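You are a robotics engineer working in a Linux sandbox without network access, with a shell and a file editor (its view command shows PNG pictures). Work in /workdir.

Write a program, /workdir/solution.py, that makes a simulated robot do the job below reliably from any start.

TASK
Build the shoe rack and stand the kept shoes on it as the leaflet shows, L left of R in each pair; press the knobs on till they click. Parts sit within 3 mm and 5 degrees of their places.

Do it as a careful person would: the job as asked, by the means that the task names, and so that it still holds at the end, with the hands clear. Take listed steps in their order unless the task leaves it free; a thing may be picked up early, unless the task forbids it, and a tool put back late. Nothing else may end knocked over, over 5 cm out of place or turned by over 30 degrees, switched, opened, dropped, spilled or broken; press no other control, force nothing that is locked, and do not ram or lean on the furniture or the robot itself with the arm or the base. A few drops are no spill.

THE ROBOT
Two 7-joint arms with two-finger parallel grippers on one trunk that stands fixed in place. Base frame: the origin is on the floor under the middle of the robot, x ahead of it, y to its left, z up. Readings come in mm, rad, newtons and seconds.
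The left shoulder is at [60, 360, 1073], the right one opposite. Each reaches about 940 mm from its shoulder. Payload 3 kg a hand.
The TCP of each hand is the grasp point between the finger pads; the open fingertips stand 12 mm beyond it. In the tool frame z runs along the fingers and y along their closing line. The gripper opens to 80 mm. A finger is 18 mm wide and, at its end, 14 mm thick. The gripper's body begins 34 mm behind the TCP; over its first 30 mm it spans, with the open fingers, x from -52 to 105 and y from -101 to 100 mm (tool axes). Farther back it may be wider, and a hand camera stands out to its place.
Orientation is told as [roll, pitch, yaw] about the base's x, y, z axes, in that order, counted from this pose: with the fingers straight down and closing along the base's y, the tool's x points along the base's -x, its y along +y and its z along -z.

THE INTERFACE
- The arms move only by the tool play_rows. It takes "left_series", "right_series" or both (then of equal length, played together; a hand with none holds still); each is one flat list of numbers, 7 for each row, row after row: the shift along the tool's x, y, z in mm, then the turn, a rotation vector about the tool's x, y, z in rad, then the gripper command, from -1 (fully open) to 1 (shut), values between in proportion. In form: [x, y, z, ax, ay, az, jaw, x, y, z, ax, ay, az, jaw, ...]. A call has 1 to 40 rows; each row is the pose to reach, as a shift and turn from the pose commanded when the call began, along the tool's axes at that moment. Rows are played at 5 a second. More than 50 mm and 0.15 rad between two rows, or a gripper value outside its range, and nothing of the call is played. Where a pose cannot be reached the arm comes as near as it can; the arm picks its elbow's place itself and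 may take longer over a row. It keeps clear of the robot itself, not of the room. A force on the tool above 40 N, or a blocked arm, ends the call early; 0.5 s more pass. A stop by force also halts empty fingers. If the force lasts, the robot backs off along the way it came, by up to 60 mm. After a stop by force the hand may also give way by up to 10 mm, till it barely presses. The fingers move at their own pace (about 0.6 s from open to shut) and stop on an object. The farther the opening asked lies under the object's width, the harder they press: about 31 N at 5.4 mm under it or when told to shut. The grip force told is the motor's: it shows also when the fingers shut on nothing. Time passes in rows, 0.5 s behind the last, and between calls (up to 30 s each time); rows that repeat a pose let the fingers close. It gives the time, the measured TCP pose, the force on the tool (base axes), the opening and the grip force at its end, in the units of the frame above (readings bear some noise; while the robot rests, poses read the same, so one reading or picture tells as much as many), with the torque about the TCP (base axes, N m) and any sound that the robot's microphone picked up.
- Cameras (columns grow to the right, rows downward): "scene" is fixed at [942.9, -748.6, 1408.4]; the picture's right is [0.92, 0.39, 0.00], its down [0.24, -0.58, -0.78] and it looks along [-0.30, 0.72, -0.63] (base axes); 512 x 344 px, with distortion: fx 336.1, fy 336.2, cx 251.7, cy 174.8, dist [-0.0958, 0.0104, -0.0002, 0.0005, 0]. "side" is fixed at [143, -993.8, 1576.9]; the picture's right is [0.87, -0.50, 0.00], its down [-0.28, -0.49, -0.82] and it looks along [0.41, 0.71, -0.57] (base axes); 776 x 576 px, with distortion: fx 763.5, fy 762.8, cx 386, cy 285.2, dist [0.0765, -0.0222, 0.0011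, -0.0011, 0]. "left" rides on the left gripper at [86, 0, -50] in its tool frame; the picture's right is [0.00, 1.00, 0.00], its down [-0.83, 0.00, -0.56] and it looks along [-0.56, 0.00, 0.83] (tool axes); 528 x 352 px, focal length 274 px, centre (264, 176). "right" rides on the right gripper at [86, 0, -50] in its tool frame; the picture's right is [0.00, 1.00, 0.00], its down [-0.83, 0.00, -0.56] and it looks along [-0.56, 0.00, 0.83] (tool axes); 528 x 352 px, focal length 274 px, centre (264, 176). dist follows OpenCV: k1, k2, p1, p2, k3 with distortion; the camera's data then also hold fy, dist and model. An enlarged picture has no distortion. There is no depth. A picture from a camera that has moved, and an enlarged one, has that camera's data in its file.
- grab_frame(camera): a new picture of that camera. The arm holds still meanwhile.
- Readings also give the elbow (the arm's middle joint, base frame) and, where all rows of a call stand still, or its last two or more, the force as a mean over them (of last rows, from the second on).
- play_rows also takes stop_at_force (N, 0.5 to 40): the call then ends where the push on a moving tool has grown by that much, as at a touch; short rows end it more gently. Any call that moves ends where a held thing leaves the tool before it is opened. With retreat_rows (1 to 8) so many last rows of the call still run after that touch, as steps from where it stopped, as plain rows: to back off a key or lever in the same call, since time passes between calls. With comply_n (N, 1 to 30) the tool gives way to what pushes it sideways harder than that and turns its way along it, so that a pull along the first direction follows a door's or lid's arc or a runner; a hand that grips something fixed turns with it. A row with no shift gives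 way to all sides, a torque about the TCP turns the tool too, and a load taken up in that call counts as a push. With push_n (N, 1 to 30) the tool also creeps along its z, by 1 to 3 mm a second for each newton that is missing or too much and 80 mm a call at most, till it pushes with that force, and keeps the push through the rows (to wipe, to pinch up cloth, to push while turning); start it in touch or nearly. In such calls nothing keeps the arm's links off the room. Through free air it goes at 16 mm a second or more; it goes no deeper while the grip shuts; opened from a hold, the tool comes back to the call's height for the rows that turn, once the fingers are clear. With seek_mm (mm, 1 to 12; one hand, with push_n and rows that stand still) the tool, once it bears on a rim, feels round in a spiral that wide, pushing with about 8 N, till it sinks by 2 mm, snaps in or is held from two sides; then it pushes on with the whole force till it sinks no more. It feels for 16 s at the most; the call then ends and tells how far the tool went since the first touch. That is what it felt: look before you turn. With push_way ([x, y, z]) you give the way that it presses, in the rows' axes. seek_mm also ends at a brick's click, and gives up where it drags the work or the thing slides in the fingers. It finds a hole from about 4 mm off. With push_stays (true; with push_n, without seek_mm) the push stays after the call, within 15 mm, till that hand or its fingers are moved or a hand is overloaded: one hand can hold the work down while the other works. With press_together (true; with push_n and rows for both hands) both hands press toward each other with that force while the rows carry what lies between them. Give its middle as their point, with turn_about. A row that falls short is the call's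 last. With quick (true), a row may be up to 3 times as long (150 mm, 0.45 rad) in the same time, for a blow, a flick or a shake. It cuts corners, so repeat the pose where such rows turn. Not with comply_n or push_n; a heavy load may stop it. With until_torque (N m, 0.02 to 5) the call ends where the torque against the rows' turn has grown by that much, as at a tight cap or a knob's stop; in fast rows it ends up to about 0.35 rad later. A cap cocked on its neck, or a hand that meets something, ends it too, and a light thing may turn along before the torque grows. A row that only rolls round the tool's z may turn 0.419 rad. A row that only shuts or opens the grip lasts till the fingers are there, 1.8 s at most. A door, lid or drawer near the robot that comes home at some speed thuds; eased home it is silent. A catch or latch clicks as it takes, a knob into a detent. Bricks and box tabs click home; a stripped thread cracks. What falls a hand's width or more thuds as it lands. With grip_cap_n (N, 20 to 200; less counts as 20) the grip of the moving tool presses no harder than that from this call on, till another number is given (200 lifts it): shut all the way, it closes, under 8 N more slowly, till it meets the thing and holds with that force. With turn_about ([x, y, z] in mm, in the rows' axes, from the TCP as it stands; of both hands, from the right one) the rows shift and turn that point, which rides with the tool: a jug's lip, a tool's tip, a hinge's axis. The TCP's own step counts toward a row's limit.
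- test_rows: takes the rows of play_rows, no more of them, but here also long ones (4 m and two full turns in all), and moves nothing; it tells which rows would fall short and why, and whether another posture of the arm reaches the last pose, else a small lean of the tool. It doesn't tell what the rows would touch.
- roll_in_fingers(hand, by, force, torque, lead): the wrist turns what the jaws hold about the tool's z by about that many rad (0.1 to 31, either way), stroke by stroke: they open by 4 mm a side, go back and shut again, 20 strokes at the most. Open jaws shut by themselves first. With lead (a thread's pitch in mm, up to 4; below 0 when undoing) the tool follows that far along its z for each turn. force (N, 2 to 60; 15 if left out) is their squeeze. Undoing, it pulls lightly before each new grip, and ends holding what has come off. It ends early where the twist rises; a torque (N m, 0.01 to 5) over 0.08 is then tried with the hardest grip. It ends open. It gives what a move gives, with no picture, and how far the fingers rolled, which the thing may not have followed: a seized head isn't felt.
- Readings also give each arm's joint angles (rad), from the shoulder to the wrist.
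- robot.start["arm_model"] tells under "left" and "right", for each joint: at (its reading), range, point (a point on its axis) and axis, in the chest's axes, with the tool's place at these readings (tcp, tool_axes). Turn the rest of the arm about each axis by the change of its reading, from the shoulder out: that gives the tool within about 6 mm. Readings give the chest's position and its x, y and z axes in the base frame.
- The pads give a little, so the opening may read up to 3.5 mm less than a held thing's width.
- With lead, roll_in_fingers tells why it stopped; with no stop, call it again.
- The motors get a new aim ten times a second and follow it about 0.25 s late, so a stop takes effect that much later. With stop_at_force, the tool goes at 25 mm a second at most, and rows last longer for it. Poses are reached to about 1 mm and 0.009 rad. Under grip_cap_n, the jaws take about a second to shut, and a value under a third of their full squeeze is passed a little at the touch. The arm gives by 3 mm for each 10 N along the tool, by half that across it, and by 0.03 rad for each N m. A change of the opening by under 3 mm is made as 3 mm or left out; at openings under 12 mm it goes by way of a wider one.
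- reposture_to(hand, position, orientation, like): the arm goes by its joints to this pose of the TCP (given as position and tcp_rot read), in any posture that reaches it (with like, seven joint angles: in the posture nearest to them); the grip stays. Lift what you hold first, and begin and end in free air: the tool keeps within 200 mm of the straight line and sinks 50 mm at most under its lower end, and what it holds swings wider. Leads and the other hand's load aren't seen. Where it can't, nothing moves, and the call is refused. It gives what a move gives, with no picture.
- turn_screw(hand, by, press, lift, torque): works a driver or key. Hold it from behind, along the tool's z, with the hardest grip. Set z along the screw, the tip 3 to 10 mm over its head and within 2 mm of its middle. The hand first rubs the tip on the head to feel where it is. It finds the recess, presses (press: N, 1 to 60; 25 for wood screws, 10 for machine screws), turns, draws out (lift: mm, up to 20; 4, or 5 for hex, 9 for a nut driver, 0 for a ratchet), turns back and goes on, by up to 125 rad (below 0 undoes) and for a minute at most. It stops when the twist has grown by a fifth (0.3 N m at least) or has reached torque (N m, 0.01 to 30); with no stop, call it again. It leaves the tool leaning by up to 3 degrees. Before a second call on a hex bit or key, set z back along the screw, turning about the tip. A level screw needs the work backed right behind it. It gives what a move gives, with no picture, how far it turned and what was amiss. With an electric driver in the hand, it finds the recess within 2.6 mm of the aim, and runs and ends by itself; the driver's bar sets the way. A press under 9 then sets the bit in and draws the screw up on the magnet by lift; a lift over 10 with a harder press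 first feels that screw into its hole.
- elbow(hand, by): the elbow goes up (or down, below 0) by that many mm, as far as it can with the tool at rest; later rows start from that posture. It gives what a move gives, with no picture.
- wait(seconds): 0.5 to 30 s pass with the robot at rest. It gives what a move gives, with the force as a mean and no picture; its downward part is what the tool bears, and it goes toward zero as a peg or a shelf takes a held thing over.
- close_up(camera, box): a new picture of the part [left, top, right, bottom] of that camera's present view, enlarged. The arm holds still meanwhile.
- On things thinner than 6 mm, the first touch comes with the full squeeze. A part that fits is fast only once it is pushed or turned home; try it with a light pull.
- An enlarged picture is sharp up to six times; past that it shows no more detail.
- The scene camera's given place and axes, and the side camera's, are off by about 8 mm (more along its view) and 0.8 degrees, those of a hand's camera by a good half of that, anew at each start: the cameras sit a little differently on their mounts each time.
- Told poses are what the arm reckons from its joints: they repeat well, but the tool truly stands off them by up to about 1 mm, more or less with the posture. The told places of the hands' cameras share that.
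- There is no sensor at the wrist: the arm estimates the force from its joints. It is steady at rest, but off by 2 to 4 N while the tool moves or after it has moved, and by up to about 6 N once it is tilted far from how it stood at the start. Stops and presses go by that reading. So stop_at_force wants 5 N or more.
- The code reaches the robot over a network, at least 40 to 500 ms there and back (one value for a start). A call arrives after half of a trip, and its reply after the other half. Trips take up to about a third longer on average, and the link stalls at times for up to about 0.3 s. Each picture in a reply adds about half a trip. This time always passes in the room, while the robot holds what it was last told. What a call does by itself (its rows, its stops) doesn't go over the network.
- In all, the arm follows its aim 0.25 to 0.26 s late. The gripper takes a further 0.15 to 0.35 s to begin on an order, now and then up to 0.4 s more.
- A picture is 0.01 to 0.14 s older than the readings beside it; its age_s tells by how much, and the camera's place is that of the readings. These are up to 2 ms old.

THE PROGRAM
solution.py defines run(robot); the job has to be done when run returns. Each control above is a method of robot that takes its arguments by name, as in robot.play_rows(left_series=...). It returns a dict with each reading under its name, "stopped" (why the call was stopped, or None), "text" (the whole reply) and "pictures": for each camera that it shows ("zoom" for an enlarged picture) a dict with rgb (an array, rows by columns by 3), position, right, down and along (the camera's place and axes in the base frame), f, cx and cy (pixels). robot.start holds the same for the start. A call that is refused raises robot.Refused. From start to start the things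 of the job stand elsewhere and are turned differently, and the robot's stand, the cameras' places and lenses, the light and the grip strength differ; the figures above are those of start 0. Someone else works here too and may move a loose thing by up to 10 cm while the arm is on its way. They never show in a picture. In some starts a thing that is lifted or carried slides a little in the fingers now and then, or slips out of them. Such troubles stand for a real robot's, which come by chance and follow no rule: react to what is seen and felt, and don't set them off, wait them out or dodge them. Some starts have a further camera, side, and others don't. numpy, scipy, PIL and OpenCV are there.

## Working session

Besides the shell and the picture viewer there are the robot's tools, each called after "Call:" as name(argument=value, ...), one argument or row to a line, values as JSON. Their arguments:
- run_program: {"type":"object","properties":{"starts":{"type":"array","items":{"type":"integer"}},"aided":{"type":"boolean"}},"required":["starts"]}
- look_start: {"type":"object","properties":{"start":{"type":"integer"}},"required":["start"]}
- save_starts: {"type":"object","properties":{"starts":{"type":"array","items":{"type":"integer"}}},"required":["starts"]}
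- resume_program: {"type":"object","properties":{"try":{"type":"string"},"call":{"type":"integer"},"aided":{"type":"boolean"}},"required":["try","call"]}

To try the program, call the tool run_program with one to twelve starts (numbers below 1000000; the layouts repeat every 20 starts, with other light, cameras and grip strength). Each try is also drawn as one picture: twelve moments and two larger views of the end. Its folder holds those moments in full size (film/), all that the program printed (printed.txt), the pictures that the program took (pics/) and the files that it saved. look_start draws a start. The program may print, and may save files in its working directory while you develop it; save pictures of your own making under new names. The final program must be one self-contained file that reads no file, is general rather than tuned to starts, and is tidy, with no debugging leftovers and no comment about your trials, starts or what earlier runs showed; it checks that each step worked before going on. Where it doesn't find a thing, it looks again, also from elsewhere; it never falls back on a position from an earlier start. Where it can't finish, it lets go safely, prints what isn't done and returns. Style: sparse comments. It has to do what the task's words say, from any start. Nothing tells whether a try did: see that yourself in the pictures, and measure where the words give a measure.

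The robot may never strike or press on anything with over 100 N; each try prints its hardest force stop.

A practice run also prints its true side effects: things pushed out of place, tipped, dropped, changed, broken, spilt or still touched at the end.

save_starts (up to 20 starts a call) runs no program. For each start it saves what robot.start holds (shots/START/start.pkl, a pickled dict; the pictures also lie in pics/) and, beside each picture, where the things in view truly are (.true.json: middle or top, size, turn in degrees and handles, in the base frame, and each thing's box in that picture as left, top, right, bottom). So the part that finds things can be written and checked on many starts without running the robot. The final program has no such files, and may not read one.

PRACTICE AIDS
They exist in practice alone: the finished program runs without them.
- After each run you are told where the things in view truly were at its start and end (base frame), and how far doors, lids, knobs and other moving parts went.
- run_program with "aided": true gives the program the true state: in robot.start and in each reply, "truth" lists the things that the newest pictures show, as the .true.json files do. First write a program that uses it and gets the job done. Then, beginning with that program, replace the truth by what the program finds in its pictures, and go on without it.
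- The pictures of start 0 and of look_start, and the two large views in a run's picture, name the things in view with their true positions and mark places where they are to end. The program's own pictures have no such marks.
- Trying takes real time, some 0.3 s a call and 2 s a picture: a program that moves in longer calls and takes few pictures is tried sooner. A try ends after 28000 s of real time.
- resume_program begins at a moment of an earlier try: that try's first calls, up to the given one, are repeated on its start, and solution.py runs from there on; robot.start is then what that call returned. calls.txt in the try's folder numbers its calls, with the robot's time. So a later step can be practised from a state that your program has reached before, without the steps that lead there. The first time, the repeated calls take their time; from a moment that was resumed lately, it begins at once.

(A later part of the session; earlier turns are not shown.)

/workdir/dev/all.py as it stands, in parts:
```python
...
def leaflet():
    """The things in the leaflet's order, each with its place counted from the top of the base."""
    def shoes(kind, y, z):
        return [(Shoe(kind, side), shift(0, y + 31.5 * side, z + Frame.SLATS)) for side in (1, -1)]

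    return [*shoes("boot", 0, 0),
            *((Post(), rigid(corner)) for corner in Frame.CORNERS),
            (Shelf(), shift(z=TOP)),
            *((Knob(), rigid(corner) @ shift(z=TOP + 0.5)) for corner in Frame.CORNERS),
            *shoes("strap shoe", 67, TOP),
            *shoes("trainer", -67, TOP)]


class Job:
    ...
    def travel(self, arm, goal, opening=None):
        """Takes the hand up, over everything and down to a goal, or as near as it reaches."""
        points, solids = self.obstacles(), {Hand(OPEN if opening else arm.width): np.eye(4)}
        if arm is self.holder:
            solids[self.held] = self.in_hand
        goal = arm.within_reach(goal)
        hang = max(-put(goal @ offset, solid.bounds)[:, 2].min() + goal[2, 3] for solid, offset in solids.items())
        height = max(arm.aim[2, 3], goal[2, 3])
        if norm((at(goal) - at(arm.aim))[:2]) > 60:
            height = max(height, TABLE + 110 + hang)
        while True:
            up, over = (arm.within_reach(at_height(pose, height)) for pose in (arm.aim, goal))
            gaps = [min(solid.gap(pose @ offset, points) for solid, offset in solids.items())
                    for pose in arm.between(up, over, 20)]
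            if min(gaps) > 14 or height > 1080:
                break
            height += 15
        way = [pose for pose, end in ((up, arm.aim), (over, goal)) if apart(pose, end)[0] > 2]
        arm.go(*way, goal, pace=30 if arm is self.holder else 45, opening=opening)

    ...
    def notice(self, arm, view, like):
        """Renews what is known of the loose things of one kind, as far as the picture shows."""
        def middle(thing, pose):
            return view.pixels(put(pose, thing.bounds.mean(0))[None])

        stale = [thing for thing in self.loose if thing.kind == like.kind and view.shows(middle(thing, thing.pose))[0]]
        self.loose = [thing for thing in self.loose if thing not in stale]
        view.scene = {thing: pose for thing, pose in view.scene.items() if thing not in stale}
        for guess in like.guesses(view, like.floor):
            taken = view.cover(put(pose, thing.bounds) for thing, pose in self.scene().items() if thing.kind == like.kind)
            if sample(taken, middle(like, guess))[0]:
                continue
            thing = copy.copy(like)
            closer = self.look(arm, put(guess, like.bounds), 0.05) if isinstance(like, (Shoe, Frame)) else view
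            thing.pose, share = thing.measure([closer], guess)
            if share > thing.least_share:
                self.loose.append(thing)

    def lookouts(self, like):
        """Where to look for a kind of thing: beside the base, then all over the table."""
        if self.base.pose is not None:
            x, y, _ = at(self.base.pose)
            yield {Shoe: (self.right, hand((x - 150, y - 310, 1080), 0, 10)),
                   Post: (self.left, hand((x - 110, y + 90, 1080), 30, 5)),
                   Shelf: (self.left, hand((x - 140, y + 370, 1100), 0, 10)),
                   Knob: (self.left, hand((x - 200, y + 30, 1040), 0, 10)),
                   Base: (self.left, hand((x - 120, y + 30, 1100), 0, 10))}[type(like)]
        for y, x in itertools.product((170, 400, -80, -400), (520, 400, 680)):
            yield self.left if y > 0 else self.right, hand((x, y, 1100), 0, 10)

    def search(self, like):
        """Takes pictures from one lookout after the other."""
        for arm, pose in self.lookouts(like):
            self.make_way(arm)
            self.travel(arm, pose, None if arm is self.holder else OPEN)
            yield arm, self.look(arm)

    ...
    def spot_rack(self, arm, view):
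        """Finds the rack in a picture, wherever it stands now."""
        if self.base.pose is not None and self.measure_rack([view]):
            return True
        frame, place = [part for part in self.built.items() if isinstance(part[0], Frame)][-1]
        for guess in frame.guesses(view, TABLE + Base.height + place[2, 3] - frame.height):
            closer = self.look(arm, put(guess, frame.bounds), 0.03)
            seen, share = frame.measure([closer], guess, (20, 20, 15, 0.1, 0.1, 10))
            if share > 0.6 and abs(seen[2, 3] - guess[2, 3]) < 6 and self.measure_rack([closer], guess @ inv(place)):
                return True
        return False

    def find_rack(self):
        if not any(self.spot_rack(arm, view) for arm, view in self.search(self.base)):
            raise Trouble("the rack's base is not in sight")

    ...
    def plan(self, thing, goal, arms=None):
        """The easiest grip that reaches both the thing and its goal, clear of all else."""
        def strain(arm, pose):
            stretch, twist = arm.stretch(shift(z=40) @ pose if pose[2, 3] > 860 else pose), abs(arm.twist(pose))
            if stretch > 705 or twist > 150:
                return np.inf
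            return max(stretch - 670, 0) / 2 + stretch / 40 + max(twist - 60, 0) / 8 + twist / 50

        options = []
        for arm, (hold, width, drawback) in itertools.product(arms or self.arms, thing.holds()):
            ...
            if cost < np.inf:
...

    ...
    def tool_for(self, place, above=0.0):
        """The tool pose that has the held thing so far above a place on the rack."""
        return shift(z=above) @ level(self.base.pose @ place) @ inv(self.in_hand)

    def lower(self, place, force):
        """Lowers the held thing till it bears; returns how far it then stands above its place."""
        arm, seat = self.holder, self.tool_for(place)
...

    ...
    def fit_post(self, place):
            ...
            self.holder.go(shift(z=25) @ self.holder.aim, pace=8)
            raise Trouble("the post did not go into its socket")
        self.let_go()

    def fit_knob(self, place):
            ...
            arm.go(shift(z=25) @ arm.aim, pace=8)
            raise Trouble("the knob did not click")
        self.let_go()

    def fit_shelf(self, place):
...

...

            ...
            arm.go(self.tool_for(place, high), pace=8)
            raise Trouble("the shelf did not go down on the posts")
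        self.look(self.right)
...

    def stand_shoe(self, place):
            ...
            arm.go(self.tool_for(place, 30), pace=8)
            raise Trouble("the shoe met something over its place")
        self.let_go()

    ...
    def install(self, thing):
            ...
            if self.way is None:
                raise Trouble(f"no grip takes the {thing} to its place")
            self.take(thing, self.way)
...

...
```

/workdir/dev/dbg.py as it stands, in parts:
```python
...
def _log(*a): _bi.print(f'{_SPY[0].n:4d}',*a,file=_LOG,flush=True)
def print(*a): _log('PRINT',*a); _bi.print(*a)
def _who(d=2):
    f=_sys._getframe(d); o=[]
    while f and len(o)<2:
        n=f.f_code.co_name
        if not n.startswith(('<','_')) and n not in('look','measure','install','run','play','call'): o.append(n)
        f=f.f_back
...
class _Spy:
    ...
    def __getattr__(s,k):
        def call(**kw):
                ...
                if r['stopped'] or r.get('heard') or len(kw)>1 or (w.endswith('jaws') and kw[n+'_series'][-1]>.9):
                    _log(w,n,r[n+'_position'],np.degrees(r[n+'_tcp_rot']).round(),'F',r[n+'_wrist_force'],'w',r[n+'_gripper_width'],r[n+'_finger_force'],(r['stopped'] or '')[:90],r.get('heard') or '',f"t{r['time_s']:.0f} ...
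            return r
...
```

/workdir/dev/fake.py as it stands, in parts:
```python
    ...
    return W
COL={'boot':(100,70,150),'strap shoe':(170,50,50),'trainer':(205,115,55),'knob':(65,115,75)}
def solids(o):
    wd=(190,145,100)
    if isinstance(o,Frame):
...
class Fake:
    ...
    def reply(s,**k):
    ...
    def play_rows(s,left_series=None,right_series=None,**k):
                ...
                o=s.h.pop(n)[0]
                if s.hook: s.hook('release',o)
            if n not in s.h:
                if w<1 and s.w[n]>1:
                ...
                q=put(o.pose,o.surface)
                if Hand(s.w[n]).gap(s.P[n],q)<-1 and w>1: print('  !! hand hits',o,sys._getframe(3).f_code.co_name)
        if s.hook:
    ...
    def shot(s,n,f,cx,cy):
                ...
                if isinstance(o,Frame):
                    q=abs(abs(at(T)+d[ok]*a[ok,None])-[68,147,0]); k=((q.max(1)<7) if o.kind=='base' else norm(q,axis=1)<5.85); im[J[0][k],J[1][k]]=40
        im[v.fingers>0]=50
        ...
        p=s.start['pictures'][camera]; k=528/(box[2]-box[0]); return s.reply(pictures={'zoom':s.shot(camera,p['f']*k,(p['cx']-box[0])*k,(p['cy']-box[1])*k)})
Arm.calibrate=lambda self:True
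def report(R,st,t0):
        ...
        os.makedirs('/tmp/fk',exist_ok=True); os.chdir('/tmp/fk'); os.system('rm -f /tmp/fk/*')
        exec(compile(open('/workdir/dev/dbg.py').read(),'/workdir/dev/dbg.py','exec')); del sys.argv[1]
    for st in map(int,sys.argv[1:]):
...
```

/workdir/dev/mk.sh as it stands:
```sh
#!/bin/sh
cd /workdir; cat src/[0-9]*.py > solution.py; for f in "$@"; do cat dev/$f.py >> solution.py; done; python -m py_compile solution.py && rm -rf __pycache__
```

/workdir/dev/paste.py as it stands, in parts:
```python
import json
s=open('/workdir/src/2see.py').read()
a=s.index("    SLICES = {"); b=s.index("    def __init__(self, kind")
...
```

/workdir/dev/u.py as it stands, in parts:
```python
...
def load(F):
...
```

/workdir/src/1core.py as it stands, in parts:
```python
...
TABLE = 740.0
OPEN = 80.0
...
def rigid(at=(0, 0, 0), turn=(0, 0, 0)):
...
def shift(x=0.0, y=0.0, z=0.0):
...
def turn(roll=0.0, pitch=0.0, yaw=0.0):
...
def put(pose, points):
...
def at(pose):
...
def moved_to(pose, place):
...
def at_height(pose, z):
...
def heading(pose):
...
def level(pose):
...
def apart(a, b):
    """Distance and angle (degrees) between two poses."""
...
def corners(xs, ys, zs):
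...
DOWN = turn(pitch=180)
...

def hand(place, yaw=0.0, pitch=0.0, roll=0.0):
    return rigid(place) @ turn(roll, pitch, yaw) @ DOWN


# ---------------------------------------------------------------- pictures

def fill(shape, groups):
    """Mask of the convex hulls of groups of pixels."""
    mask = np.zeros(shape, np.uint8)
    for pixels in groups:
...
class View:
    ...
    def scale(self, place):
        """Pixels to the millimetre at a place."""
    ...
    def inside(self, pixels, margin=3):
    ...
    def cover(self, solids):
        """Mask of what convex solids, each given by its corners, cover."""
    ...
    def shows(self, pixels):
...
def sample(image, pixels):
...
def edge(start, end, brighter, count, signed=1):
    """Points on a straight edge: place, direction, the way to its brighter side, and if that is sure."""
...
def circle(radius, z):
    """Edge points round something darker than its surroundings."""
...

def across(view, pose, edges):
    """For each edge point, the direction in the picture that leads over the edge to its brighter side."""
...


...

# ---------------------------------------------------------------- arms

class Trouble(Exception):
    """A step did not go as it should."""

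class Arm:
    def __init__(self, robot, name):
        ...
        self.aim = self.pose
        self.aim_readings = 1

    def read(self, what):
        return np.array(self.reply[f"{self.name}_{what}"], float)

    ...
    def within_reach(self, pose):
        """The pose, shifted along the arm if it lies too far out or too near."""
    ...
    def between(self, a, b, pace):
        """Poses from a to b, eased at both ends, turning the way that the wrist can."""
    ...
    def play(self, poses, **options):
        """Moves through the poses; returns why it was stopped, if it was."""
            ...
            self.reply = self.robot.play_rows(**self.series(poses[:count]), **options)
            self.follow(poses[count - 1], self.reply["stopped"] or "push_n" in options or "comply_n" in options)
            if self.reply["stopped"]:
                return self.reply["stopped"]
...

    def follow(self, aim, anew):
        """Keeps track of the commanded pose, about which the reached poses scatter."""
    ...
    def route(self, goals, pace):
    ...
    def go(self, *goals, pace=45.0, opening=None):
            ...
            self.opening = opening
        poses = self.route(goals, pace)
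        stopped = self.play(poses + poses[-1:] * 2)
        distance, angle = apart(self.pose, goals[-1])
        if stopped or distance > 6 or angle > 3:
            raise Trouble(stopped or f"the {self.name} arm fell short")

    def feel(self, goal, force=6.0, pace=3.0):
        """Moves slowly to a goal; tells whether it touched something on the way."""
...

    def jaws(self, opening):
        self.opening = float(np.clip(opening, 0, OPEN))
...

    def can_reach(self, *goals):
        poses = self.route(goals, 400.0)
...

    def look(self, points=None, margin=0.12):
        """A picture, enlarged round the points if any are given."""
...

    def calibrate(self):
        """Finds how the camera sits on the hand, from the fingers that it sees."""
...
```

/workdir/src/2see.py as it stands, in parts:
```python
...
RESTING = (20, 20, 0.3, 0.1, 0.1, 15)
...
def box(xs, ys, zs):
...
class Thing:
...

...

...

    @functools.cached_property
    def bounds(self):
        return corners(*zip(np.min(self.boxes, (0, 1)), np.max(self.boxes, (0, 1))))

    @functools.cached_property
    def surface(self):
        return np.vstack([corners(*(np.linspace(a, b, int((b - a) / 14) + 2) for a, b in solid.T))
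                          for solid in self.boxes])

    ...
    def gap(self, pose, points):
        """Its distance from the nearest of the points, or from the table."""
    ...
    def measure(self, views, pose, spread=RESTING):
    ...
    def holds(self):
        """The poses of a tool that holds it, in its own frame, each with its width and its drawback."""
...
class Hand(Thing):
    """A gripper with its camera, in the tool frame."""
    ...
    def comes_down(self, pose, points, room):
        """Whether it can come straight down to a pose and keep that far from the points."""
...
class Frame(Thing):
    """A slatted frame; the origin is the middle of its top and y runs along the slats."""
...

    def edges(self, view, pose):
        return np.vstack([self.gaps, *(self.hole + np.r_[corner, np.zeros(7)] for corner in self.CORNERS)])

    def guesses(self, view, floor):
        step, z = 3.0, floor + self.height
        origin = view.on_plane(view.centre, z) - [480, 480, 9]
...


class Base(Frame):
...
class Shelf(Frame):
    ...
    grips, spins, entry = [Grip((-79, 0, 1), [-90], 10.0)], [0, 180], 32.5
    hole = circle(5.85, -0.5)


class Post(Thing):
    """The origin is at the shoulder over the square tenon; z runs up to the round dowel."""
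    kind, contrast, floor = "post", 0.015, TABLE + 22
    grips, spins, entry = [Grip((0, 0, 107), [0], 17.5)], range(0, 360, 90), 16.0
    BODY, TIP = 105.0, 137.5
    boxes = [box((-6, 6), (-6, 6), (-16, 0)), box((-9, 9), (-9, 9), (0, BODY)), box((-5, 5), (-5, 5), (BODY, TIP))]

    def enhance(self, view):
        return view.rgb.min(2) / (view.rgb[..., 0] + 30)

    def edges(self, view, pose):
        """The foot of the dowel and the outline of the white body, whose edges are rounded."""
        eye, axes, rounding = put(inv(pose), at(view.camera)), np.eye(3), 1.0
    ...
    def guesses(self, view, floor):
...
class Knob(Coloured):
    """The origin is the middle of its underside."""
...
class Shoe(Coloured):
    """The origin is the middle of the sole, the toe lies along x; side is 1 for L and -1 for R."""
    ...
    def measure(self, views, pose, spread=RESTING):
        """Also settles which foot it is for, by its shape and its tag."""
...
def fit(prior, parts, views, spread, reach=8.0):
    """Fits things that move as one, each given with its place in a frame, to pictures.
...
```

View /workdir/v/a.png

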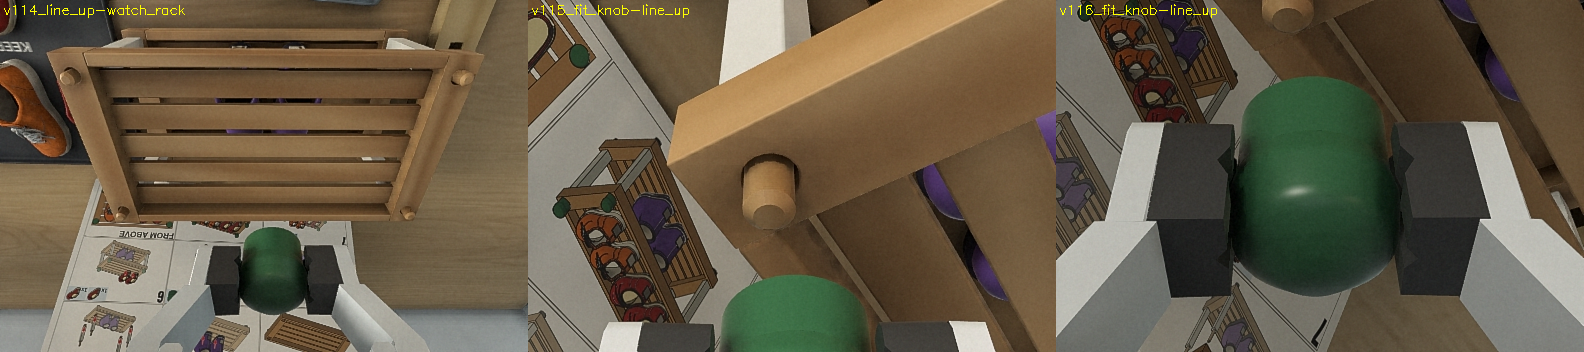

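```bash
cd /workdir && cp -r src /tmp/src_v1 && python - <<'EOF'
import re
p='src/1core.py'; s=open(p).read()
s=s.replace('''def hand(place, yaw=0.0, pitch=0.0, roll=0.0):
    return rigid(place) @ turn(roll, pitch, yaw) @ DOWN
''','''def hand(place, yaw=0.0, pitch=0.0, roll=0.0):
    return rigid(place) @ turn(roll, pitch, yaw) @ DOWN


def overlook(place, yaw, height):
    """The pose of a hand at that height whose camera has a place well in view."""
    back = 0.42 * (height + 50 - place[2]) - 86
    return at_height(rigid(place) @ turn(yaw=yaw) @ hand((-back, 0, 0)), height)
''')
s=s.replace('''def across(view, pose, edges):''','''def box_outline(solid, eye, signed):
    """Edge points on the outline of a bright box with rounded edges, as an eye sees it."""
    axes, rounding, edges = np.eye(3), 1.0, []
    half = np.ptp(solid, axis=0) / 2 - rounding
    for k, a, b in itertools.product(range(3), (1, -1), (1, -1)):
        first, second = a * axes[k - 1], b * axes[k - 2]
        middle = half * (first + second) + solid.mean(0)
        out = np.cross(axes[k], middle - eye)
        out *= np.sign(out @ (first + second)) / norm(out)
        if min(out @ first, out @ second) >= 0:
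            middle, span = middle + rounding * out, axes[k] * (half - 1.5)
            edges.append(edge(middle - span, middle + span, -out, int(8 + half[k] / 3), signed))
    return np.vstack(edges)


def across(view, pose, edges):''')
s=s.replace('''

# ---------------------------------------------------------------- arms
''','''

def mount_error(sightings, pose, points):
    """The change of a mount that makes level points, seen from several sides, lie in one place."""
    spread = np.r_[0.3, 0.3, 0.3, np.radians([1, 1, 1]), 10, 10, 0.7, np.radians([0.1, 0.1, 3])]

    def unknowns(x):
        x = (x * spread).reshape(4, 3)
        return rigid(x[0], x[1]), pose @ rigid(x[2], x[3])

    def cost(x):
        change, truly = unknowns(x)
        errors = [x]
        for view, seen in sightings:
            pixels = view.pixels(put(seen, points))
            expected = view.pixels(put(view.tool @ inv(view.tool @ change) @ truly, points))
            errors.append(2 * (expected - pixels)[view.inside(pixels)].ravel() / view.scale(at(seen)))
        return np.concatenate(errors)

    return unknowns(least_squares(cost, np.zeros(12)).x)[0]


# ---------------------------------------------------------------- arms
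''')
s=s.replace('''        self.aim_readings = 1

    def read(''','''        self.aim_readings = 1
        self.clicked = False

    def read(''')
s=s.replace('''            self.follow(poses[count - 1], self.reply["stopped"] or "push_n" in options or "comply_n" in options)
''','''            self.follow(poses[count - 1], self.reply["stopped"] or "push_n" in options)
            self.clicked |= any(sound in str(self.reply.get("heard")) for sound in ("snap", "click"))
''')
s=s.replace('''        poses = self.route(goals, pace)
        stopped = self.play(poses + poses[-1:] * 2)
        distance, angle = apart(self.pose, goals[-1])
        if stopped or distance > 6 or angle > 3:
            raise Trouble(stopped or f"the {self.name} arm fell short")
''','''        for way in (goals, goals[-1:]):
            poses = self.route(way, pace)
            stopped = self.play(poses + poses[-1:] * 2)
            if stopped:
                raise Trouble(stopped)
            distance, angle = apart(self.pose, goals[-1])
            if distance < 3 and angle < 1.5:
                return
        if distance > 6 or angle > 3:
            raise Trouble(f"the {self.name} arm fell short")
''')
s=s.replace('''    def jaws(self, opening):''','''    def press(self, force):
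        """Pushes down, then takes back what the arm gave under the load."""
        self.play([self.aim] * 10, push_n=force, push_way=(-self.aim[2, :3]).tolist())
        self.play([shift(z=0.27 * self.read("wrist_force")[2]) @ self.aim] * 3)
        self.follow(self.aim, True)

    def jaws(self, opening):''')
a=s.index('    def can_reach('); b=s.index('    def look(self, points=None')
s=s[:a]+s[b:]
open(p,'w').write(s)

p='src/2see.py'; s=open(p).read()
s=s.replace('''    def edges(self, view, pose):
        return np.vstack([self.gaps, *(self.hole + np.r_[corner, np.zeros(7)] for corner in self.CORNERS)])
''','''    @functools.cached_property
    def holes(self):
        return np.vstack([self.hole + np.r_[corner, np.zeros(7)] for corner in self.CORNERS])

    def edges(self, view, pose):
        return np.r_[self.gaps, self.holes]
''')
s=s.replace('''    hole = circle(5.85, -0.5)
''','''    hole = circle(5.85, -0.5)

    def edges(self, view, pose):
        if pose[2, 3] < TABLE + 100:
            return super().edges(view, pose)
        outline = box_outline(box((-84, 84), (-160, 160), (-22, 0)), put(inv(pose), at(view.camera)), 0)
        return np.r_[self.gaps, self.holes, outline]


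class HeldShelf(Shelf):
    """In the air only its holes keep their look, whatever lies behind it."""

    def edges(self, view, pose):
        return self.holes
''')
a=s.index('        """The foot of the dowel and the outline'); b=s.index('    def guesses(self, view, floor):\n        cells = np.arange(-330')
s=s[:a]+'''        """The foot of the dowel and the outline of the white body."""
        eye, foot = put(inv(pose), at(view.camera)), circle(5.0, self.BODY)
        facing = (foot[:, :2] @ eye[:2] > 2.5 * norm(eye[:2])) & (eye[2] > self.BODY + 20)
        return np.r_[foot[facing], box_outline(self.boxes[1], eye, 1)]

'''+s[b:]
open(p,'w').write(s)
EOF
cat > src/3job.py <<'EOF'


# ---------------------------------------------------------------- the job

TOP = Post.BODY + Shelf.height
RELEASE = 7.0
Step = collections.namedtuple("Step", "like place")
Plan = collections.namedtuple("Plan", "arm hold width opening spin")


def leaflet():
    """The things in the leaflet's order, each with its place counted from the top of the base."""
    def pair(kind, y, z):
        return [Step(Shoe(kind, side), shift(0, y + 31.5 * side, z + Frame.SLATS)) for side in (1, -1)]

    return [*pair("boot", 0, 0),
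            *(Step(Post(), rigid(corner)) for corner in Frame.CORNERS),
            Step(Shelf(), shift(z=TOP)),
            *(Step(Knob(), rigid(corner) @ shift(z=TOP + 0.5)) for corner in Frame.CORNERS),
            *pair("strap shoe", 67, TOP),
            *pair("trainer", -67, TOP)]


class Job:
    def __init__(self, robot):
        self.robot = robot
        self.arms = self.left, self.right = Arm(robot, "left"), Arm(robot, "right")
        self.base = Base()
        self.todo = leaflet()
        self.built = {self.base: np.eye(4)}
        self.loose = []
        self.corrections = collections.Counter()
        self.held = self.holder = self.in_hand = self.grip = None
        self.watcher = None

    # ------------------------------------------------------------ moving about

    def scene(self):
        things = [*self.built, *self.loose]
        return {thing: thing.pose for thing in things if thing.pose is not None and thing is not self.held}

    def obstacles(self, but=None):
        return np.vstack([np.zeros((0, 3)), *(put(pose, thing.surface)
                                              for thing, pose in self.scene().items() if thing is not but)])

    def travel(self, arm, goal, opening=None):
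        """Takes the hand up, over everything and down to a goal, or as near as it reaches."""
        points, solids = self.obstacles(), {Hand(opening or arm.width): np.eye(4)}
        if arm is self.holder:
            solids[self.held] = self.in_hand
        goal = arm.within_reach(goal)
        hang = max(-put(goal @ offset, solid.bounds)[:, 2].min() + goal[2, 3] for solid, offset in solids.items())
        height = max(arm.aim[2, 3], goal[2, 3])
        if norm((at(goal) - at(arm.aim))[:2]) > 60:
            height = max(height, TABLE + 110 + hang)
        while True:
            up, over = (arm.within_reach(at_height(pose, height)) for pose in (arm.aim, goal))
            gaps = [min(solid.gap(pose @ offset, points) for solid, offset in solids.items())
                    for pose in arm.between(up, over, 20)]
            if min(gaps) > min(14, apart(up, over)[0] + 3 * apart(up, over)[1]) or height > 1080:
                break
            height += 15
        way = [pose for pose, end in ((up, arm.aim), (over, goal)) if apart(pose, end)[0] > 2]
        arm.go(*way, goal, pace=30 if arm is self.holder else 45, opening=opening)

    def hover(self, arm, pose):
        """Takes the hand to a pose for looking, or as much higher as it needs to be."""
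        points = self.obstacles()
        while not Hand(OPEN).comes_down(arm.within_reach(pose), points, 10):
            pose = shift(z=15) @ pose
        self.travel(arm, pose, None if arm is self.holder else OPEN)

    def park(self, arm):
        rest = hand((400, 390 if arm is self.left else -500, 1080))
        if apart(arm.aim, rest)[0] > 30:
            self.travel(arm, rest)

    def make_way(self, arm):
        self.park(self.right if arm is self.left else self.left)

    # ------------------------------------------------------------ looking

    def look(self, arm, points=None, margin=0.12):
        view = arm.look(points, margin)
        view.scene = self.scene()
        view.scene.update({Hand(other.width): other.pose for other in self.arms if other is not arm})
        if self.held:
            view.scene[self.held] = self.holder.pose @ self.in_hand
        return view

    def notice(self, arm, view, like):
        """Renews what is known of the loose things of one kind, as far as the picture shows."""
        def middle(thing, pose):
            return view.pixels(put(pose, thing.bounds.mean(0))[None])

        stale = [thing for thing in self.loose if thing.kind == like.kind and view.shows(middle(thing, thing.pose))[0]]
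        self.loose = [thing for thing in self.loose if thing not in stale]
        view.scene = {thing: pose for thing, pose in view.scene.items() if thing not in stale}
        for guess in like.guesses(view, like.floor):
            known = [put(pose, thing.bounds) for thing, pose in self.scene().items() if thing.kind == like.kind]
            if sample(view.cover(known), middle(like, guess))[0]:
                continue
            thing = copy.copy(like)
            closer = self.look(arm, put(guess, like.bounds), 0.05) if isinstance(like, (Shoe, Frame)) else view
            thing.pose, share = thing.measure([closer], guess)
            if share > thing.least_share:
                self.loose.append(thing)

    def lookouts(self, like):
        """Where to look for a kind of thing: beside the base, then all over the table."""
        if self.base.pose is not None:
            x, y, _ = at(self.base.pose)
            yield {Shoe: (self.right, hand((x - 150, y - 310, 1080), 0, 10)),
                   Post: (self.left, hand((x - 110, y + 90, 1080), 30, 5)),
                   Shelf: (self.left, hand((x - 140, y + 370, 1100), 0, 10)),
                   Knob: (self.left, hand((x - 200, y + 30, 1040), 0, 10)),
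                   Base: (self.left, hand((x - 120, y + 30, 1100), 0, 10))}[type(like)]
        for y, x in itertools.product((170, 400, -80, -400), (520, 400, 680)):
            yield self.left if y > 0 else self.right, hand((x, y, 1100), 0, 10)

    def search(self, like):
        """Takes pictures from one lookout after the other."""
        for arm, pose in self.lookouts(like):
            self.make_way(arm)
            self.hover(arm, pose)
            yield arm, self.look(arm)

    def find(self, like):
        """The loose things of a name; they are looked for if none is known."""
        def known():
            return [thing for thing in self.loose if str(thing) == str(like)]

        if known():
            return known()
        for arm, view in self.search(like):
            for kind in [Shoe(kind) for kind in Shoe.GRIPS] if isinstance(like, Shoe) else [like]:
                self.notice(arm, view, kind)
            if known():
                return known()
        raise Trouble(f"no {like} is in sight")

    def measure_rack(self, views, prior=None, spread=(20, 20, 1, 0.15, 0.15, 10), reach=8.0):
        if prior is None:
            prior = level(at_height(self.base.pose, TABLE + Base.height))
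        parts = {thing: place for thing, place in self.built.items() if not isinstance(thing, Shoe)}
        pose, share = fit(prior, parts, views, spread, reach)
        if share > Base.least_share:
            for thing, place in self.built.items():
                thing.pose = pose @ place
        return share > Base.least_share

    def spot_rack(self, arm, view):
        """Finds the rack in a picture, wherever it stands now."""
        if self.base.pose is not None and self.measure_rack([view]):
            return True
        frame, place = [part for part in self.built.items() if isinstance(part[0], Frame)][-1]
        for guess in frame.guesses(view, TABLE + Base.height + place[2, 3] - frame.height):
            closer = self.look(arm, put(guess, frame.bounds), 0.03)
            seen, share = frame.measure([closer], guess, (20, 20, 15, 0.1, 0.1, 10))
            if share > 0.6 and abs(seen[2, 3] - guess[2, 3]) < 6 and self.measure_rack([closer], guess @ inv(place)):
                return True
        return False

    def find_rack(self):
        if not any(self.spot_rack(arm, view) for arm, view in self.search(self.base)):
            raise Trouble("the rack's base is not in sight")

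    def watch_rack(self, arm):
        """Looks down on the rack to see where it stands now; returns the picture."""
        top = max(thing.pose[2, 3] for thing in self.scene() if isinstance(thing, Frame))
        for yaw in (0, -30 * arm.side, None):
            if yaw is None:
                self.find_rack()
            self.make_way(arm)
            frame = at_height(level(self.base.pose), top)
            self.hover(arm, overlook(at(frame), heading(frame) + (yaw or 0), min(top + 230, 1080)))
            view = self.look(arm, put(frame, corners((-84, 84), (-160, 160), (0, 60))), 0.03)
            if self.spot_rack(arm, view):
                self.watcher = arm
                return view
        raise Trouble("the rack is not clear to see")

    def align_camera(self, arm):
        """Refines how a camera sits on its hand, by looking at the base from three sides."""
        self.make_way(arm)
        base, sightings = level(at_height(self.base.pose, TABLE + Base.height)), []
        for yaw, height in ((-90, 1020), (45, 980), (0, 945)):
            self.hover(arm, overlook(at(base), heading(base) + yaw * arm.side, height))
            view = self.look(arm, put(base, self.base.bounds), 0.03)
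            if self.spot_rack(arm, view):
                sightings.append((view, self.base.measure([view], self.base.pose, (10, 10, 5, 1, 1, 3))[0]))
        if len(sightings) < 3 or max(apart(seen, base)[0] for _, seen in sightings) > 12:
            raise Trouble("the base was not seen in one place from all sides")
        arm.mount = mount_error(sightings, base, Base.CORNERS) @ arm.mount

    def prepare(self):
        for arm in self.arms:
            for place in ((520, 230), (450, 380), (600, 120)):
                arm.go(hand((place[0], place[1] * arm.side, 1100), 0, 10))
                if arm.calibrate():
                    break
        if not self.spot_rack(self.left, self.look(self.left)):
            self.find_rack()
        self.find(Post())
        for arm in self.arms:
            self.align_camera(arm)

    # ------------------------------------------------------------ choosing a grip

    def plan(self, thing, goal):
        """The easiest grip that reaches both the thing and its goal, clear of all else."""
        def strain(arm, pose):
            stretch, twist = arm.stretch(shift(z=40) @ pose if pose[2, 3] > 860 else pose), abs(arm.twist(pose))
            if stretch > 705 or twist > 150:
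                return np.inf
            return max(stretch - 670, 0) / 2 + stretch / 40 + max(twist - 60, 0) / 8 + twist / 50

        options = []
        arms = [self.left] if isinstance(thing, Shelf) else self.arms
        for arm, (hold, width, drawback) in itertools.product(arms, thing.holds()):
            cost = strain(arm, thing.pose @ hold) + drawback
            if cost < np.inf:
                for spin in (turn(yaw=yaw) for yaw in thing.spins):
                    whole = cost + strain(arm, goal @ spin @ hold)
                    options += [(whole - play, Plan(arm, hold, width, width + play, spin)) for play in (16, 9)]
        points = self.obstacles(but=thing)
        for cost, plan in sorted(options, key=lambda option: option[0]):
            if (cost < np.inf and Hand(plan.opening).comes_down(thing.pose @ plan.hold, points, 2)
                    and Hand(plan.width + RELEASE).comes_down(goal @ plan.spin @ plan.hold, points, 0)):
                return plan
        return None

    # ------------------------------------------------------------ taking and letting go

    def lose(self, thing, why):
        self.loose = [other for other in self.loose if str(other) != str(thing)]
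        raise Trouble(why)

    def take(self, thing, plan):
        arm, hold, width, opening, _ = plan
        views = []
        clear = put(thing.pose, thing.bounds)[:, 2].max() - (thing.pose @ hold)[2, 3] + 30
        for back, up in ((70, 70), (0, 0)):
            grasp = level(thing.pose) @ hold
            self.hover(arm, rigid([0, 0, clear + up] - back * level(grasp @ DOWN)[:3, 0]) @ grasp)
            views.append(self.look(arm, put(thing.pose, thing.bounds), 0.1))
            seen = copy.copy(thing)
            views[-1].scene.pop(thing)
            pose, share = seen.measure(views, level(thing.pose))
            if share < thing.least_share or str(seen) != str(thing):
                self.lose(thing, f"the {thing} is not where it was")
            thing.pose = moved_to(thing.pose, at(pose)) if isinstance(thing, Knob) else level(pose)
        grasp = thing.pose @ hold
        arm.jaws(opening)
        self.travel(arm, shift(z=clear - 10) @ grasp)
        if arm.feel(grasp, 8, 5) and arm.pose[2, 3] > grasp[2, 3] + 3:
            self.lose(thing, f"the fingers met something over the {thing}")
        arm.jaws(0)
        if abs(arm.width - width) > 2 + 0.15 * width:
            arm.jaws(opening)
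            self.lose(thing, f"the fingers missed the {thing}")
        self.held, self.holder, self.grip = thing, arm, plan
        self.in_hand = inv(arm.pose) @ thing.pose
        self.in_hand[1, 3] = inv(hold)[1, 3]
        arm.go(shift(z=30) @ arm.aim, pace=8)

    def let_go(self):
        arm = self.holder
        self.held.pose = arm.pose @ self.in_hand
        self.held = self.holder = None
        arm.jaws(arm.width + RELEASE + 1)
        arm.go(arm.within_reach(shift(z=55) @ arm.aim), pace=15)

    def recover(self):
        """Frees the hands after a trouble and notes whether a held thing is gone."""
        if self.holder:
            self.holder.jaws(0)
            if self.holder.width < 0.4 * self.grip.width:
                self.loose = [thing for thing in self.loose if thing.kind != self.held.kind]
                self.held = self.holder = None
        for arm in self.arms:
            if arm.aim[2, 3] < 1000:
                arm.play(arm.route([arm.within_reach(shift(z=50) @ arm.aim)], 10))

    # ------------------------------------------------------------ fitting

    def tool_for(self, place, above=0.0):
        """The tool pose that has the held thing so far above a place on the rack."""
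        return shift(z=above) @ level(self.base.pose @ place) @ inv(self.in_hand)

    def lower(self, place, force):
        """Lowers the held thing till it bears; returns how far it then stands above its place."""
        arm, seat = self.holder, self.tool_for(place)
        arm.feel(at_height(arm.aim, seat[2, 3] - 3), force)
        return arm.pose[2, 3] - seat[2, 3]

    def line_up(self, place):
        """Brings a post over its socket, or a knob over its dowel; returns a picture of that."""
        arm = self.holder
        self.travel(arm, self.tool_for(place, self.held.entry + 25))
        view = self.look(arm, put(self.base.pose @ place, corners((-22, 22), (-22, 22), (0, 10))))
        if not self.measure_rack([view], None, (2, 2, 0.02, 0.01, 0.01, 0.1), 4.0):
            self.watch_rack(arm)
            raise Trouble("the rack's corner is not where it was")
        return view

    def fit_post(self, place):
        arm, post = self.holder, self.held
        views = [self.line_up(place), self.look(arm, put(arm.pose @ self.in_hand, post.bounds))]
        tool, share = fit(arm.pose, {post: self.in_hand}, views, (0.05, 0.3, 3, 0.3, 3, 0.5))
        if share > 0.3:
            self.in_hand = inv(arm.pose) @ tool @ self.in_hand
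        arm.go(self.tool_for(place, post.entry + 3), pace=12)
        if self.lower(place, 8) > 2.5:
            raise Trouble("the post did not go into its socket")
        self.let_go()

    def fit_knob(self, place):
        arm = self.holder
        self.line_up(place)
        arm.go(self.tool_for(place, Knob.entry + 3), pace=12)
        arm.clicked = False
        if self.lower(place, 8) > 5:
            raise Trouble("the knob did not go over its dowel")
        arm.press(25)
        if not arm.clicked:
            raise Trouble("the knob did not click")
        self.let_go()

    def corner_views(self, pose, heights, half=25):
        return [self.look(self.right, put(pose, corner + corners((-half, half), (-half, half), heights)))
                for corner in Frame.CORNERS[:3]]

    def watch_posts(self):
        """Sets the right hand's camera beside the rack, to guide the shelf onto the posts."""
        self.hover(self.right, at_height(level(self.base.pose) @ hand((0, -195, 0), 90), 1100))
        whole = self.look(self.right)
        if not (self.spot_rack(self.right, whole) and self.measure_rack(
                [whole, *self.corner_views(self.base.pose, (60, Post.TIP))], self.base.pose, (5, 5, 3, 1, 1, 1), 3.0)):
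            raise Trouble("the posts are not where they were")

    def measure_shelf(self):
        """Sees how the shelf hangs in the left hand; returns by how much that has changed."""
        expected, shelf, best = self.left.pose @ self.in_hand, HeldShelf(), (None, 0.0)
        views = self.corner_views(expected @ inv(self.grip.spin), [0], 30)
        for view in views:
            view.scene.pop(self.held)
        for x, z, pitch in itertools.product((0, 7, -7), (2, 8), (0, 2.5, -2.5, 5, -5)):
            slid = self.left.pose @ shift(x, 0, z) @ turn(pitch=pitch) @ self.in_hand
            best = max(best, shelf.measure(views, slid, (5, 10, 5, 3, 1, 1)), key=lambda result: result[1])
            if best[1] > 0.88:
                break
        if best[1] < 0.75:
            raise Trouble("the shelf's holes are not in sight")
        self.in_hand = inv(self.left.pose) @ best[0]
        return abs(put(best[0], Frame.CORNERS) - put(expected, Frame.CORNERS)).max()

    def fit_shelf(self, place):
        arm, entry = self.left, Shelf.entry
        if apart(arm.aim, self.tool_for(place, entry))[0] > 260:
            self.travel(arm, self.tool_for(shift(-70, 230) @ place, entry + 30))
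        self.travel(arm, self.tool_for(place, entry + 30))
        for above in (entry + 8, entry + 3):
            self.measure_shelf()
            arm.go(self.tool_for(place, above), pace=10)
        if arm.feel(shift(z=-11) @ arm.aim) or self.measure_shelf() > 3.5 or self.lower(place, 8) > 3:
            raise Trouble("the shelf did not go down on the posts")
        self.let_go()

    def stand_shoe(self, place):
        self.travel(self.holder, self.tool_for(place, 22))
        if self.lower(place, 5) > 12:
            raise Trouble("the shoe met something over its place")
        self.let_go()

    def inspect(self, arm, latest):
        """Checks the latest thing and the shoes in the open; what is out of place is to be done again."""
        view = self.watch_rack(arm)
        deck = max(place[2, 3] for thing, place in self.built.items() if isinstance(thing, Frame))
        for thing, place in list(self.built.items()):
            shoe = isinstance(thing, Shoe) and place[2, 3] > deck - 20
            if not shoe and thing is not latest:
                continue
            goal = self.base.pose @ place
            closer = self.look(arm, put(goal, thing.bounds)) if thing is latest else view
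            pose, share = fit(goal, {thing: np.eye(4)}, [closer], RESTING if shoe else (2, 2, 5, 2, 2, 0.5))
            distance, angle = apart(pose, goal)
            slack = 1 + 0.2 * self.corrections[str(thing)] if shoe else 2
            if share < thing.least_share or distance > 2 * slack or angle > 3 * slack:
                print("off", thing, round(share, 2), round(distance, 1), round(angle, 1))
                if not shoe:
                    continue
                self.corrections[str(thing)] += 1
                self.todo.insert(0, Step(thing, self.built.pop(thing)))
                if share > thing.least_share:
                    thing.pose = pose
                    self.loose.append(thing)

    def fetch(self, step):
        goal = self.base.pose @ step.place
        thing = min(self.find(step.like), key=lambda thing: thing.pose[0, 3] if isinstance(thing, Post)
                    else abs(thing.pose[1, 3] - goal[1, 3]))
        plan = self.plan(thing, goal)
        if plan is None:
            self.lose(thing, f"no grip takes the {thing} to its place")
        if isinstance(thing, Shelf):
            self.watch_posts()
        elif isinstance(thing, Shoe) and plan.arm is not self.watcher:
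            self.watch_rack(plan.arm)
        else:
            self.make_way(plan.arm)
        self.take(thing, plan)

    def advance(self):
        """Does the next step of the leaflet."""
        if self.held is None:
            self.fetch(self.todo[0])
        arm, thing, place = self.holder, self.held, self.todo[0].place
        fitting = {Post: self.fit_post, Shelf: self.fit_shelf, Knob: self.fit_knob, Shoe: self.stand_shoe}
        fitting[type(thing)](place @ self.grip.spin)
        self.todo.pop(0)
        self.loose.remove(thing)
        self.built[thing] = place
        self.persist(lambda: self.inspect(arm, thing))

    def persist(self, action, tries=5):
        for left in range(tries - 1, -1, -1):
            try:
                return action()
            except (Trouble, self.robot.Refused) as trouble:
                print(trouble)
                self.recover()
                if not left:
                    raise

    def run(self):
        try:
            self.persist(self.prepare)
            while self.todo:
                self.persist(self.advance)
        except (Trouble, self.robot.Refused):
            print("Not done:", ", ".join(str(step.like) for step in self.todo))
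            return
        for arm in self.arms:
            self.park(arm)


def run(robot):
    Job(robot).run()
EOF
python - <<'EOF'
p='/workdir/dev/fake.py'; s=open(p).read()
s=s.replace("""                if s.hook: s.hook('release',o)
""","""                B=[b for b in s.W if b.kind=='base'][0].pose
                for l,pl in leaflet():
                    if l.kind==o.kind and apart(B@pl,o.pose)[0]<12: o.pose=at_height(level(o.pose),(B@pl)[2,3])
                if o.pose[2,3]<750: o.pose=at_height(level(o.pose),744)
                if s.hook: s.hook('release',o)
""")
open(p,'w').write(s)
p='/workdir/dev/dbg.py'; s=open(p).read()
s=s.replace("""f"t{r['time_s']:.0f}")""","""f"t{r['time_s']:.0f}",'el',np.int32(r[n+'_elbow']))""")
s=s.replace("('look','measure','install','run','play','call')","('look','measure','advance','fetch','persist','run','play','call')")
s=s.replace("def print(*a): _log('PRINT',*a); _bi.print(*a)","def print(*a):\n    _log('PRINT',*a)\n    if str(a[0]).startswith('Not'): _bi.print(*a)")
open(p,'w').write(s)
EOF
cd dev; export OMP_NUM_THREADS=1; (python fake.py dbg 1 2>&1 | grep -v "hits boot" | uniq | tail -12; grep PRINT /tmp/fk/log.txt | head -20) & python fake.py 0 2>&1 | grep -v "hits boot" | uniq | tail -12 ; wait
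```

```text
the rack's corner is not where it was
off post 0.89 7.4 1.6
the rack's corner is not where it was
Not done: post, post, post, shelf, knob, knob, knob, knob, strap shoe L, strap shoe R, trainer L, trainer R
layout 0 errors 1 1 1 75 137 76 444 289 323 190 230 467 310 425 266 124 calls 46 pics 12 s
off post 0.89 8.2 1.6
off post 0.89 7.5 1.4
off post 0.91 5.0 0.9
off post 0.91 6.3 0.9
the rack is not clear to see
Not done: knob, knob, knob, knob, strap shoe L, strap shoe R, trainer L, trainer R
  43 PRINT   !! hand hits boot L jaws
  43 PRINT   !! hand hits boot L jaws
  43 PRINT   !! hand hits boot L jaws
  43 PRINT   !! hand hits boot L jaws
  43 PRINT   !! hand hits boot L jaws
  44 PRINT   !! hand hits boot L go
  44 PRINT   !! hand hits boot L go
  59 PRINT   !! hand hits boot R jaws
  59 PRINT   !! hand hits boot R jaws
  59 PRINT   !! hand hits boot R jaws
  59 PRINT   !! hand hits boot R jaws
  59 PRINT   !! hand hits boot R jaws
  60 PRINT   !! hand hits boot R go
  60 PRINT   !! hand hits boot R go
 376 PRINT layout 1 errors 0 0 1 0 1 1 0 228 231 208 207 457 303 411 260 376 calls 203 pics 66 s
```

```bash
cd /workdir && ln -sfn /tmp/fk runs/fk; dev/lg fk 60 400 "inspect|line_up|PRINT" | grep -v "hand hits" | head -34
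```

```text
 376 PRINT layout 1 errors 0 0 1 0 1 1 0 228 231 208 207 457 303 411 260 376 calls 203 pics 66 s
```

```bash
cd /workdir && head -5 /tmp/fk/log.txt; grep -c . /tmp/fk/log.txt; grep -n "^_fit\|^def fit" dev/dbg.py; ls /tmp/fk | head; tail -8 dev/fake.py
```

```text
  39 take-feel right [652.0, -348.9, 824.5] [-0.  0. 94.] F [0.0, 0.0, 0.0] w 64.0 0.0   t58 el [ 172 -344 1379]
  40 take-jaws right [652.0, -348.9, 824.5] [-0.  0. 94.] F [0.0, 0.0, 0.0] w 48.0 0.0   t59 el [ 172 -344 1379]
  43 lower-feel right [622.8, 82.3, 838.7] [-0.  0. 90.] F [0.0, 0.0, 0.0] w 48.0 0.0   t68 el [ 172 -344 1379]
  43 PRINT   !! hand hits boot L jaws
  43 PRINT   !! hand hits boot L jaws
43
25:_fit=fit; _FITS=[]
33:def fit(prior,parts,views,spread,*a,**k):
fits.pkk
log.txt
v001_prepare.pk
v001_prepare.png
v002_prepare-spot_rack.pk
v002_prepare-spot_rack.png
v003_find-search.pk
v003_find-search.png
v004_prepare-align_camera.pk
v004_prepare-align_camera.png
    B=[o for o in R.W if o.kind=='base'][0]; e=[min(apart(o.pose,B.pose@p)[0] for o in R.W if str(o)==str(t)) for t,p in leaflet()]
    print('layout',st,'errors',' '.join(str(round(x)) for x in e),R.calls,'calls',R.pics,'pics',round(time.time()-t0),'s')
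if __name__=='__main__':
    if sys.argv[1]=='dbg':
        os.makedirs('/tmp/fk',exist_ok=True); os.chdir('/tmp/fk'); os.system('rm -f /tmp/fk/*')
        exec(compile(open('/workdir/dev/dbg.py').read(),'/workdir/dev/dbg.py','exec')); del sys.argv[1]
    for st in map(int,sys.argv[1:]):
        t0=time.time(); R=Fake(st); run(R); report(R,st,t0)
```

```bash
cd /workdir/dev && sed -i "s#exec(compile(open('/workdir/dev/dbg.py').read(),'/workdir/dev/dbg.py','exec')); del sys.argv\[1\]#import u; exec(compile(open('/workdir/dev/dbg.py').read(),'/workdir/dev/dbg.py','exec'),u.__dict__); run=u.run; del sys.argv[1]#" fake.py && sed -i "s/if Hand(s.w\[n\]).gap(s.P\[n\],q)<-1 and w>1:/if Hand(s.w[n]).gap(s.P[n],q)<(-5 if o.kind=='boot' else -1) and w>1:/" fake.py; export OMP_NUM_THREADS=1; python fake.py dbg 1 2>&1 | uniq | tail -3; ./lg fk 60 300 "inspect|line_up|PRINT" | head -30
```

```text
Not done: knob, knob, knob, knob, strap shoe L, strap shoe R, trainer L, trainer R
layout 1 errors 0 0 1 0 1 1 0 228 231 208 207 457 303 411 260 376 calls 203 pics 65 s
 63 fit43 inspect boot L [24] s1.00 [-0.5 0. 0.5] [-0.1 -0. -0.5] 
 64 fit44 inspect boot R [25] s1.00 [-0.3 0.6 0.2] [0. 0. -0.] 
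 75 fit47 line_up-rack [28] s0.88 [-0.5 -0.5 0.] [-0. -0. -0.] 
 82 fit50 inspect boot L [30] s1.00 [-0.8 -0.3 0.6] [-0.1 -0. -0.7] 
 82 fit51 inspect boot R [30] s1.00 [-0.6 0.4 0.7] [0.1 -0. 0.3] 
 83 fit52 inspect post [31] s0.89 [-4.4 3.5 6.] [-1. -1.2 0.2] 
 83 PRINT off post 0.89 8.2 1.6
 95 fit55 line_up-rack [34] s0.82 [0.5 -0.5 0.] [0. -0. 0.] 
 102 fit58 inspect boot L [36] s0.99 [-0.7 -0.1 0.7] [-0.1 -0. -0.6] 
 102 fit59 inspect boot R [36] s0.98 [-0.6 0.6 0.7] [0.1 -0.1 0.3] 
 103 fit60 inspect post [37] s0.89 [-3.9 -3.4 5.4] [0.7 -1.1 0.2] 
 103 PRINT off post 0.89 7.5 1.4
 114 fit63 line_up-rack [40] s0.79 [1.6 -0.2 0.] [-0. 0. 0.] 
 121 fit66 inspect boot L [42] s0.98 [-0.5 -0.2 0.6] [-0.1 -0. -0.9] 
 121 fit67 inspect boot R [42] s1.00 [-0.7 0.4 0.8] [0.2 -0.1 0.3] 
 122 fit68 inspect post [43] s0.91 [-0.6 2.1 4.5] [-0.7 -0.5 -0.1] 
 122 PRINT off post 0.91 5.0 0.9
 133 fit71 line_up-rack [46] s0.85 [-0.7 -0.4 -0.] [0. 0. -0.] 
 140 fit74 inspect boot L [48] s0.98 [-0.7 0.2 0.7] [-0.2 -0. -0.9] 
 140 fit75 inspect boot R [48] s0.99 [-0.8 0.7 0.7] [0.2 -0. 0.5] 
 141 fit76 inspect post [49] s0.91 [-0.9 -3. 5.4] [0.8 -0.4 -0.] 
 141 PRINT off post 0.91 6.3 0.9
 193 PRINT the rack is not clear to see
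 220 PRINT the rack is not clear to see
 237 PRINT the rack is not clear to see
 255 PRINT the rack is not clear to see
 272 PRINT the rack is not clear to see
 272 PRINT the rack is not clear to see
 286 fit166 line_up-rack [144] s0.66 [0.9 1.8 0.] [-0. -0. 0.1] 
```

```bash
cd /workdir/dev && sed -i "s/    wd=(190,145,100)/    wd=(235,180,125) if o.kind=='shelf' else (190,145,100)/; s/(q.max(1)<7)/(q.max(1)<6.6)/" fake.py && sed -i "s/^Arm.calibrate=lambda self:True/Arm.calibrate=lambda self:True; Base.least_share=0.55/" fake.py && sed -i 's/RESTING if shoe else (2, 2, 5, 2, 2, 0.5))/RESTING if shoe else (1, 1, 0.3, 1, 1, 0.5))/' ../src/3job.py; export OMP_NUM_THREADS=1; (python fake.py 1 2>&1 | uniq | tail -8) & python fake.py dbg 0 2>&1 | uniq | tail -3; wait; ./lg fk 0 600 "PRINT" | head
```

```text
Not done: strap shoe L, strap shoe R, trainer L, trainer R
layout 0 errors 1 1 1 1 1 1 1 2 2 1 1 467 310 425 266 291 calls 110 pics 28 s
layout 1 errors 0 1 1 1 1 1 0 0 0 0 0 0 0 0 0 343 calls 114 pics 31 s
 266 PRINT no grip takes the strap shoe L to its place
 273 PRINT no grip takes the strap shoe L to its place
 279 PRINT no grip takes the strap shoe L to its place
 285 PRINT no grip takes the strap shoe L to its place
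 291 PRINT no grip takes the strap shoe L to its place
 291 PRINT Not done: strap shoe L, strap shoe R, trainer L, trainer R
```

```bash
cd /workdir && dev/mk.sh dbg && wc -l solution.py
```

```text
1359 solution.py
```

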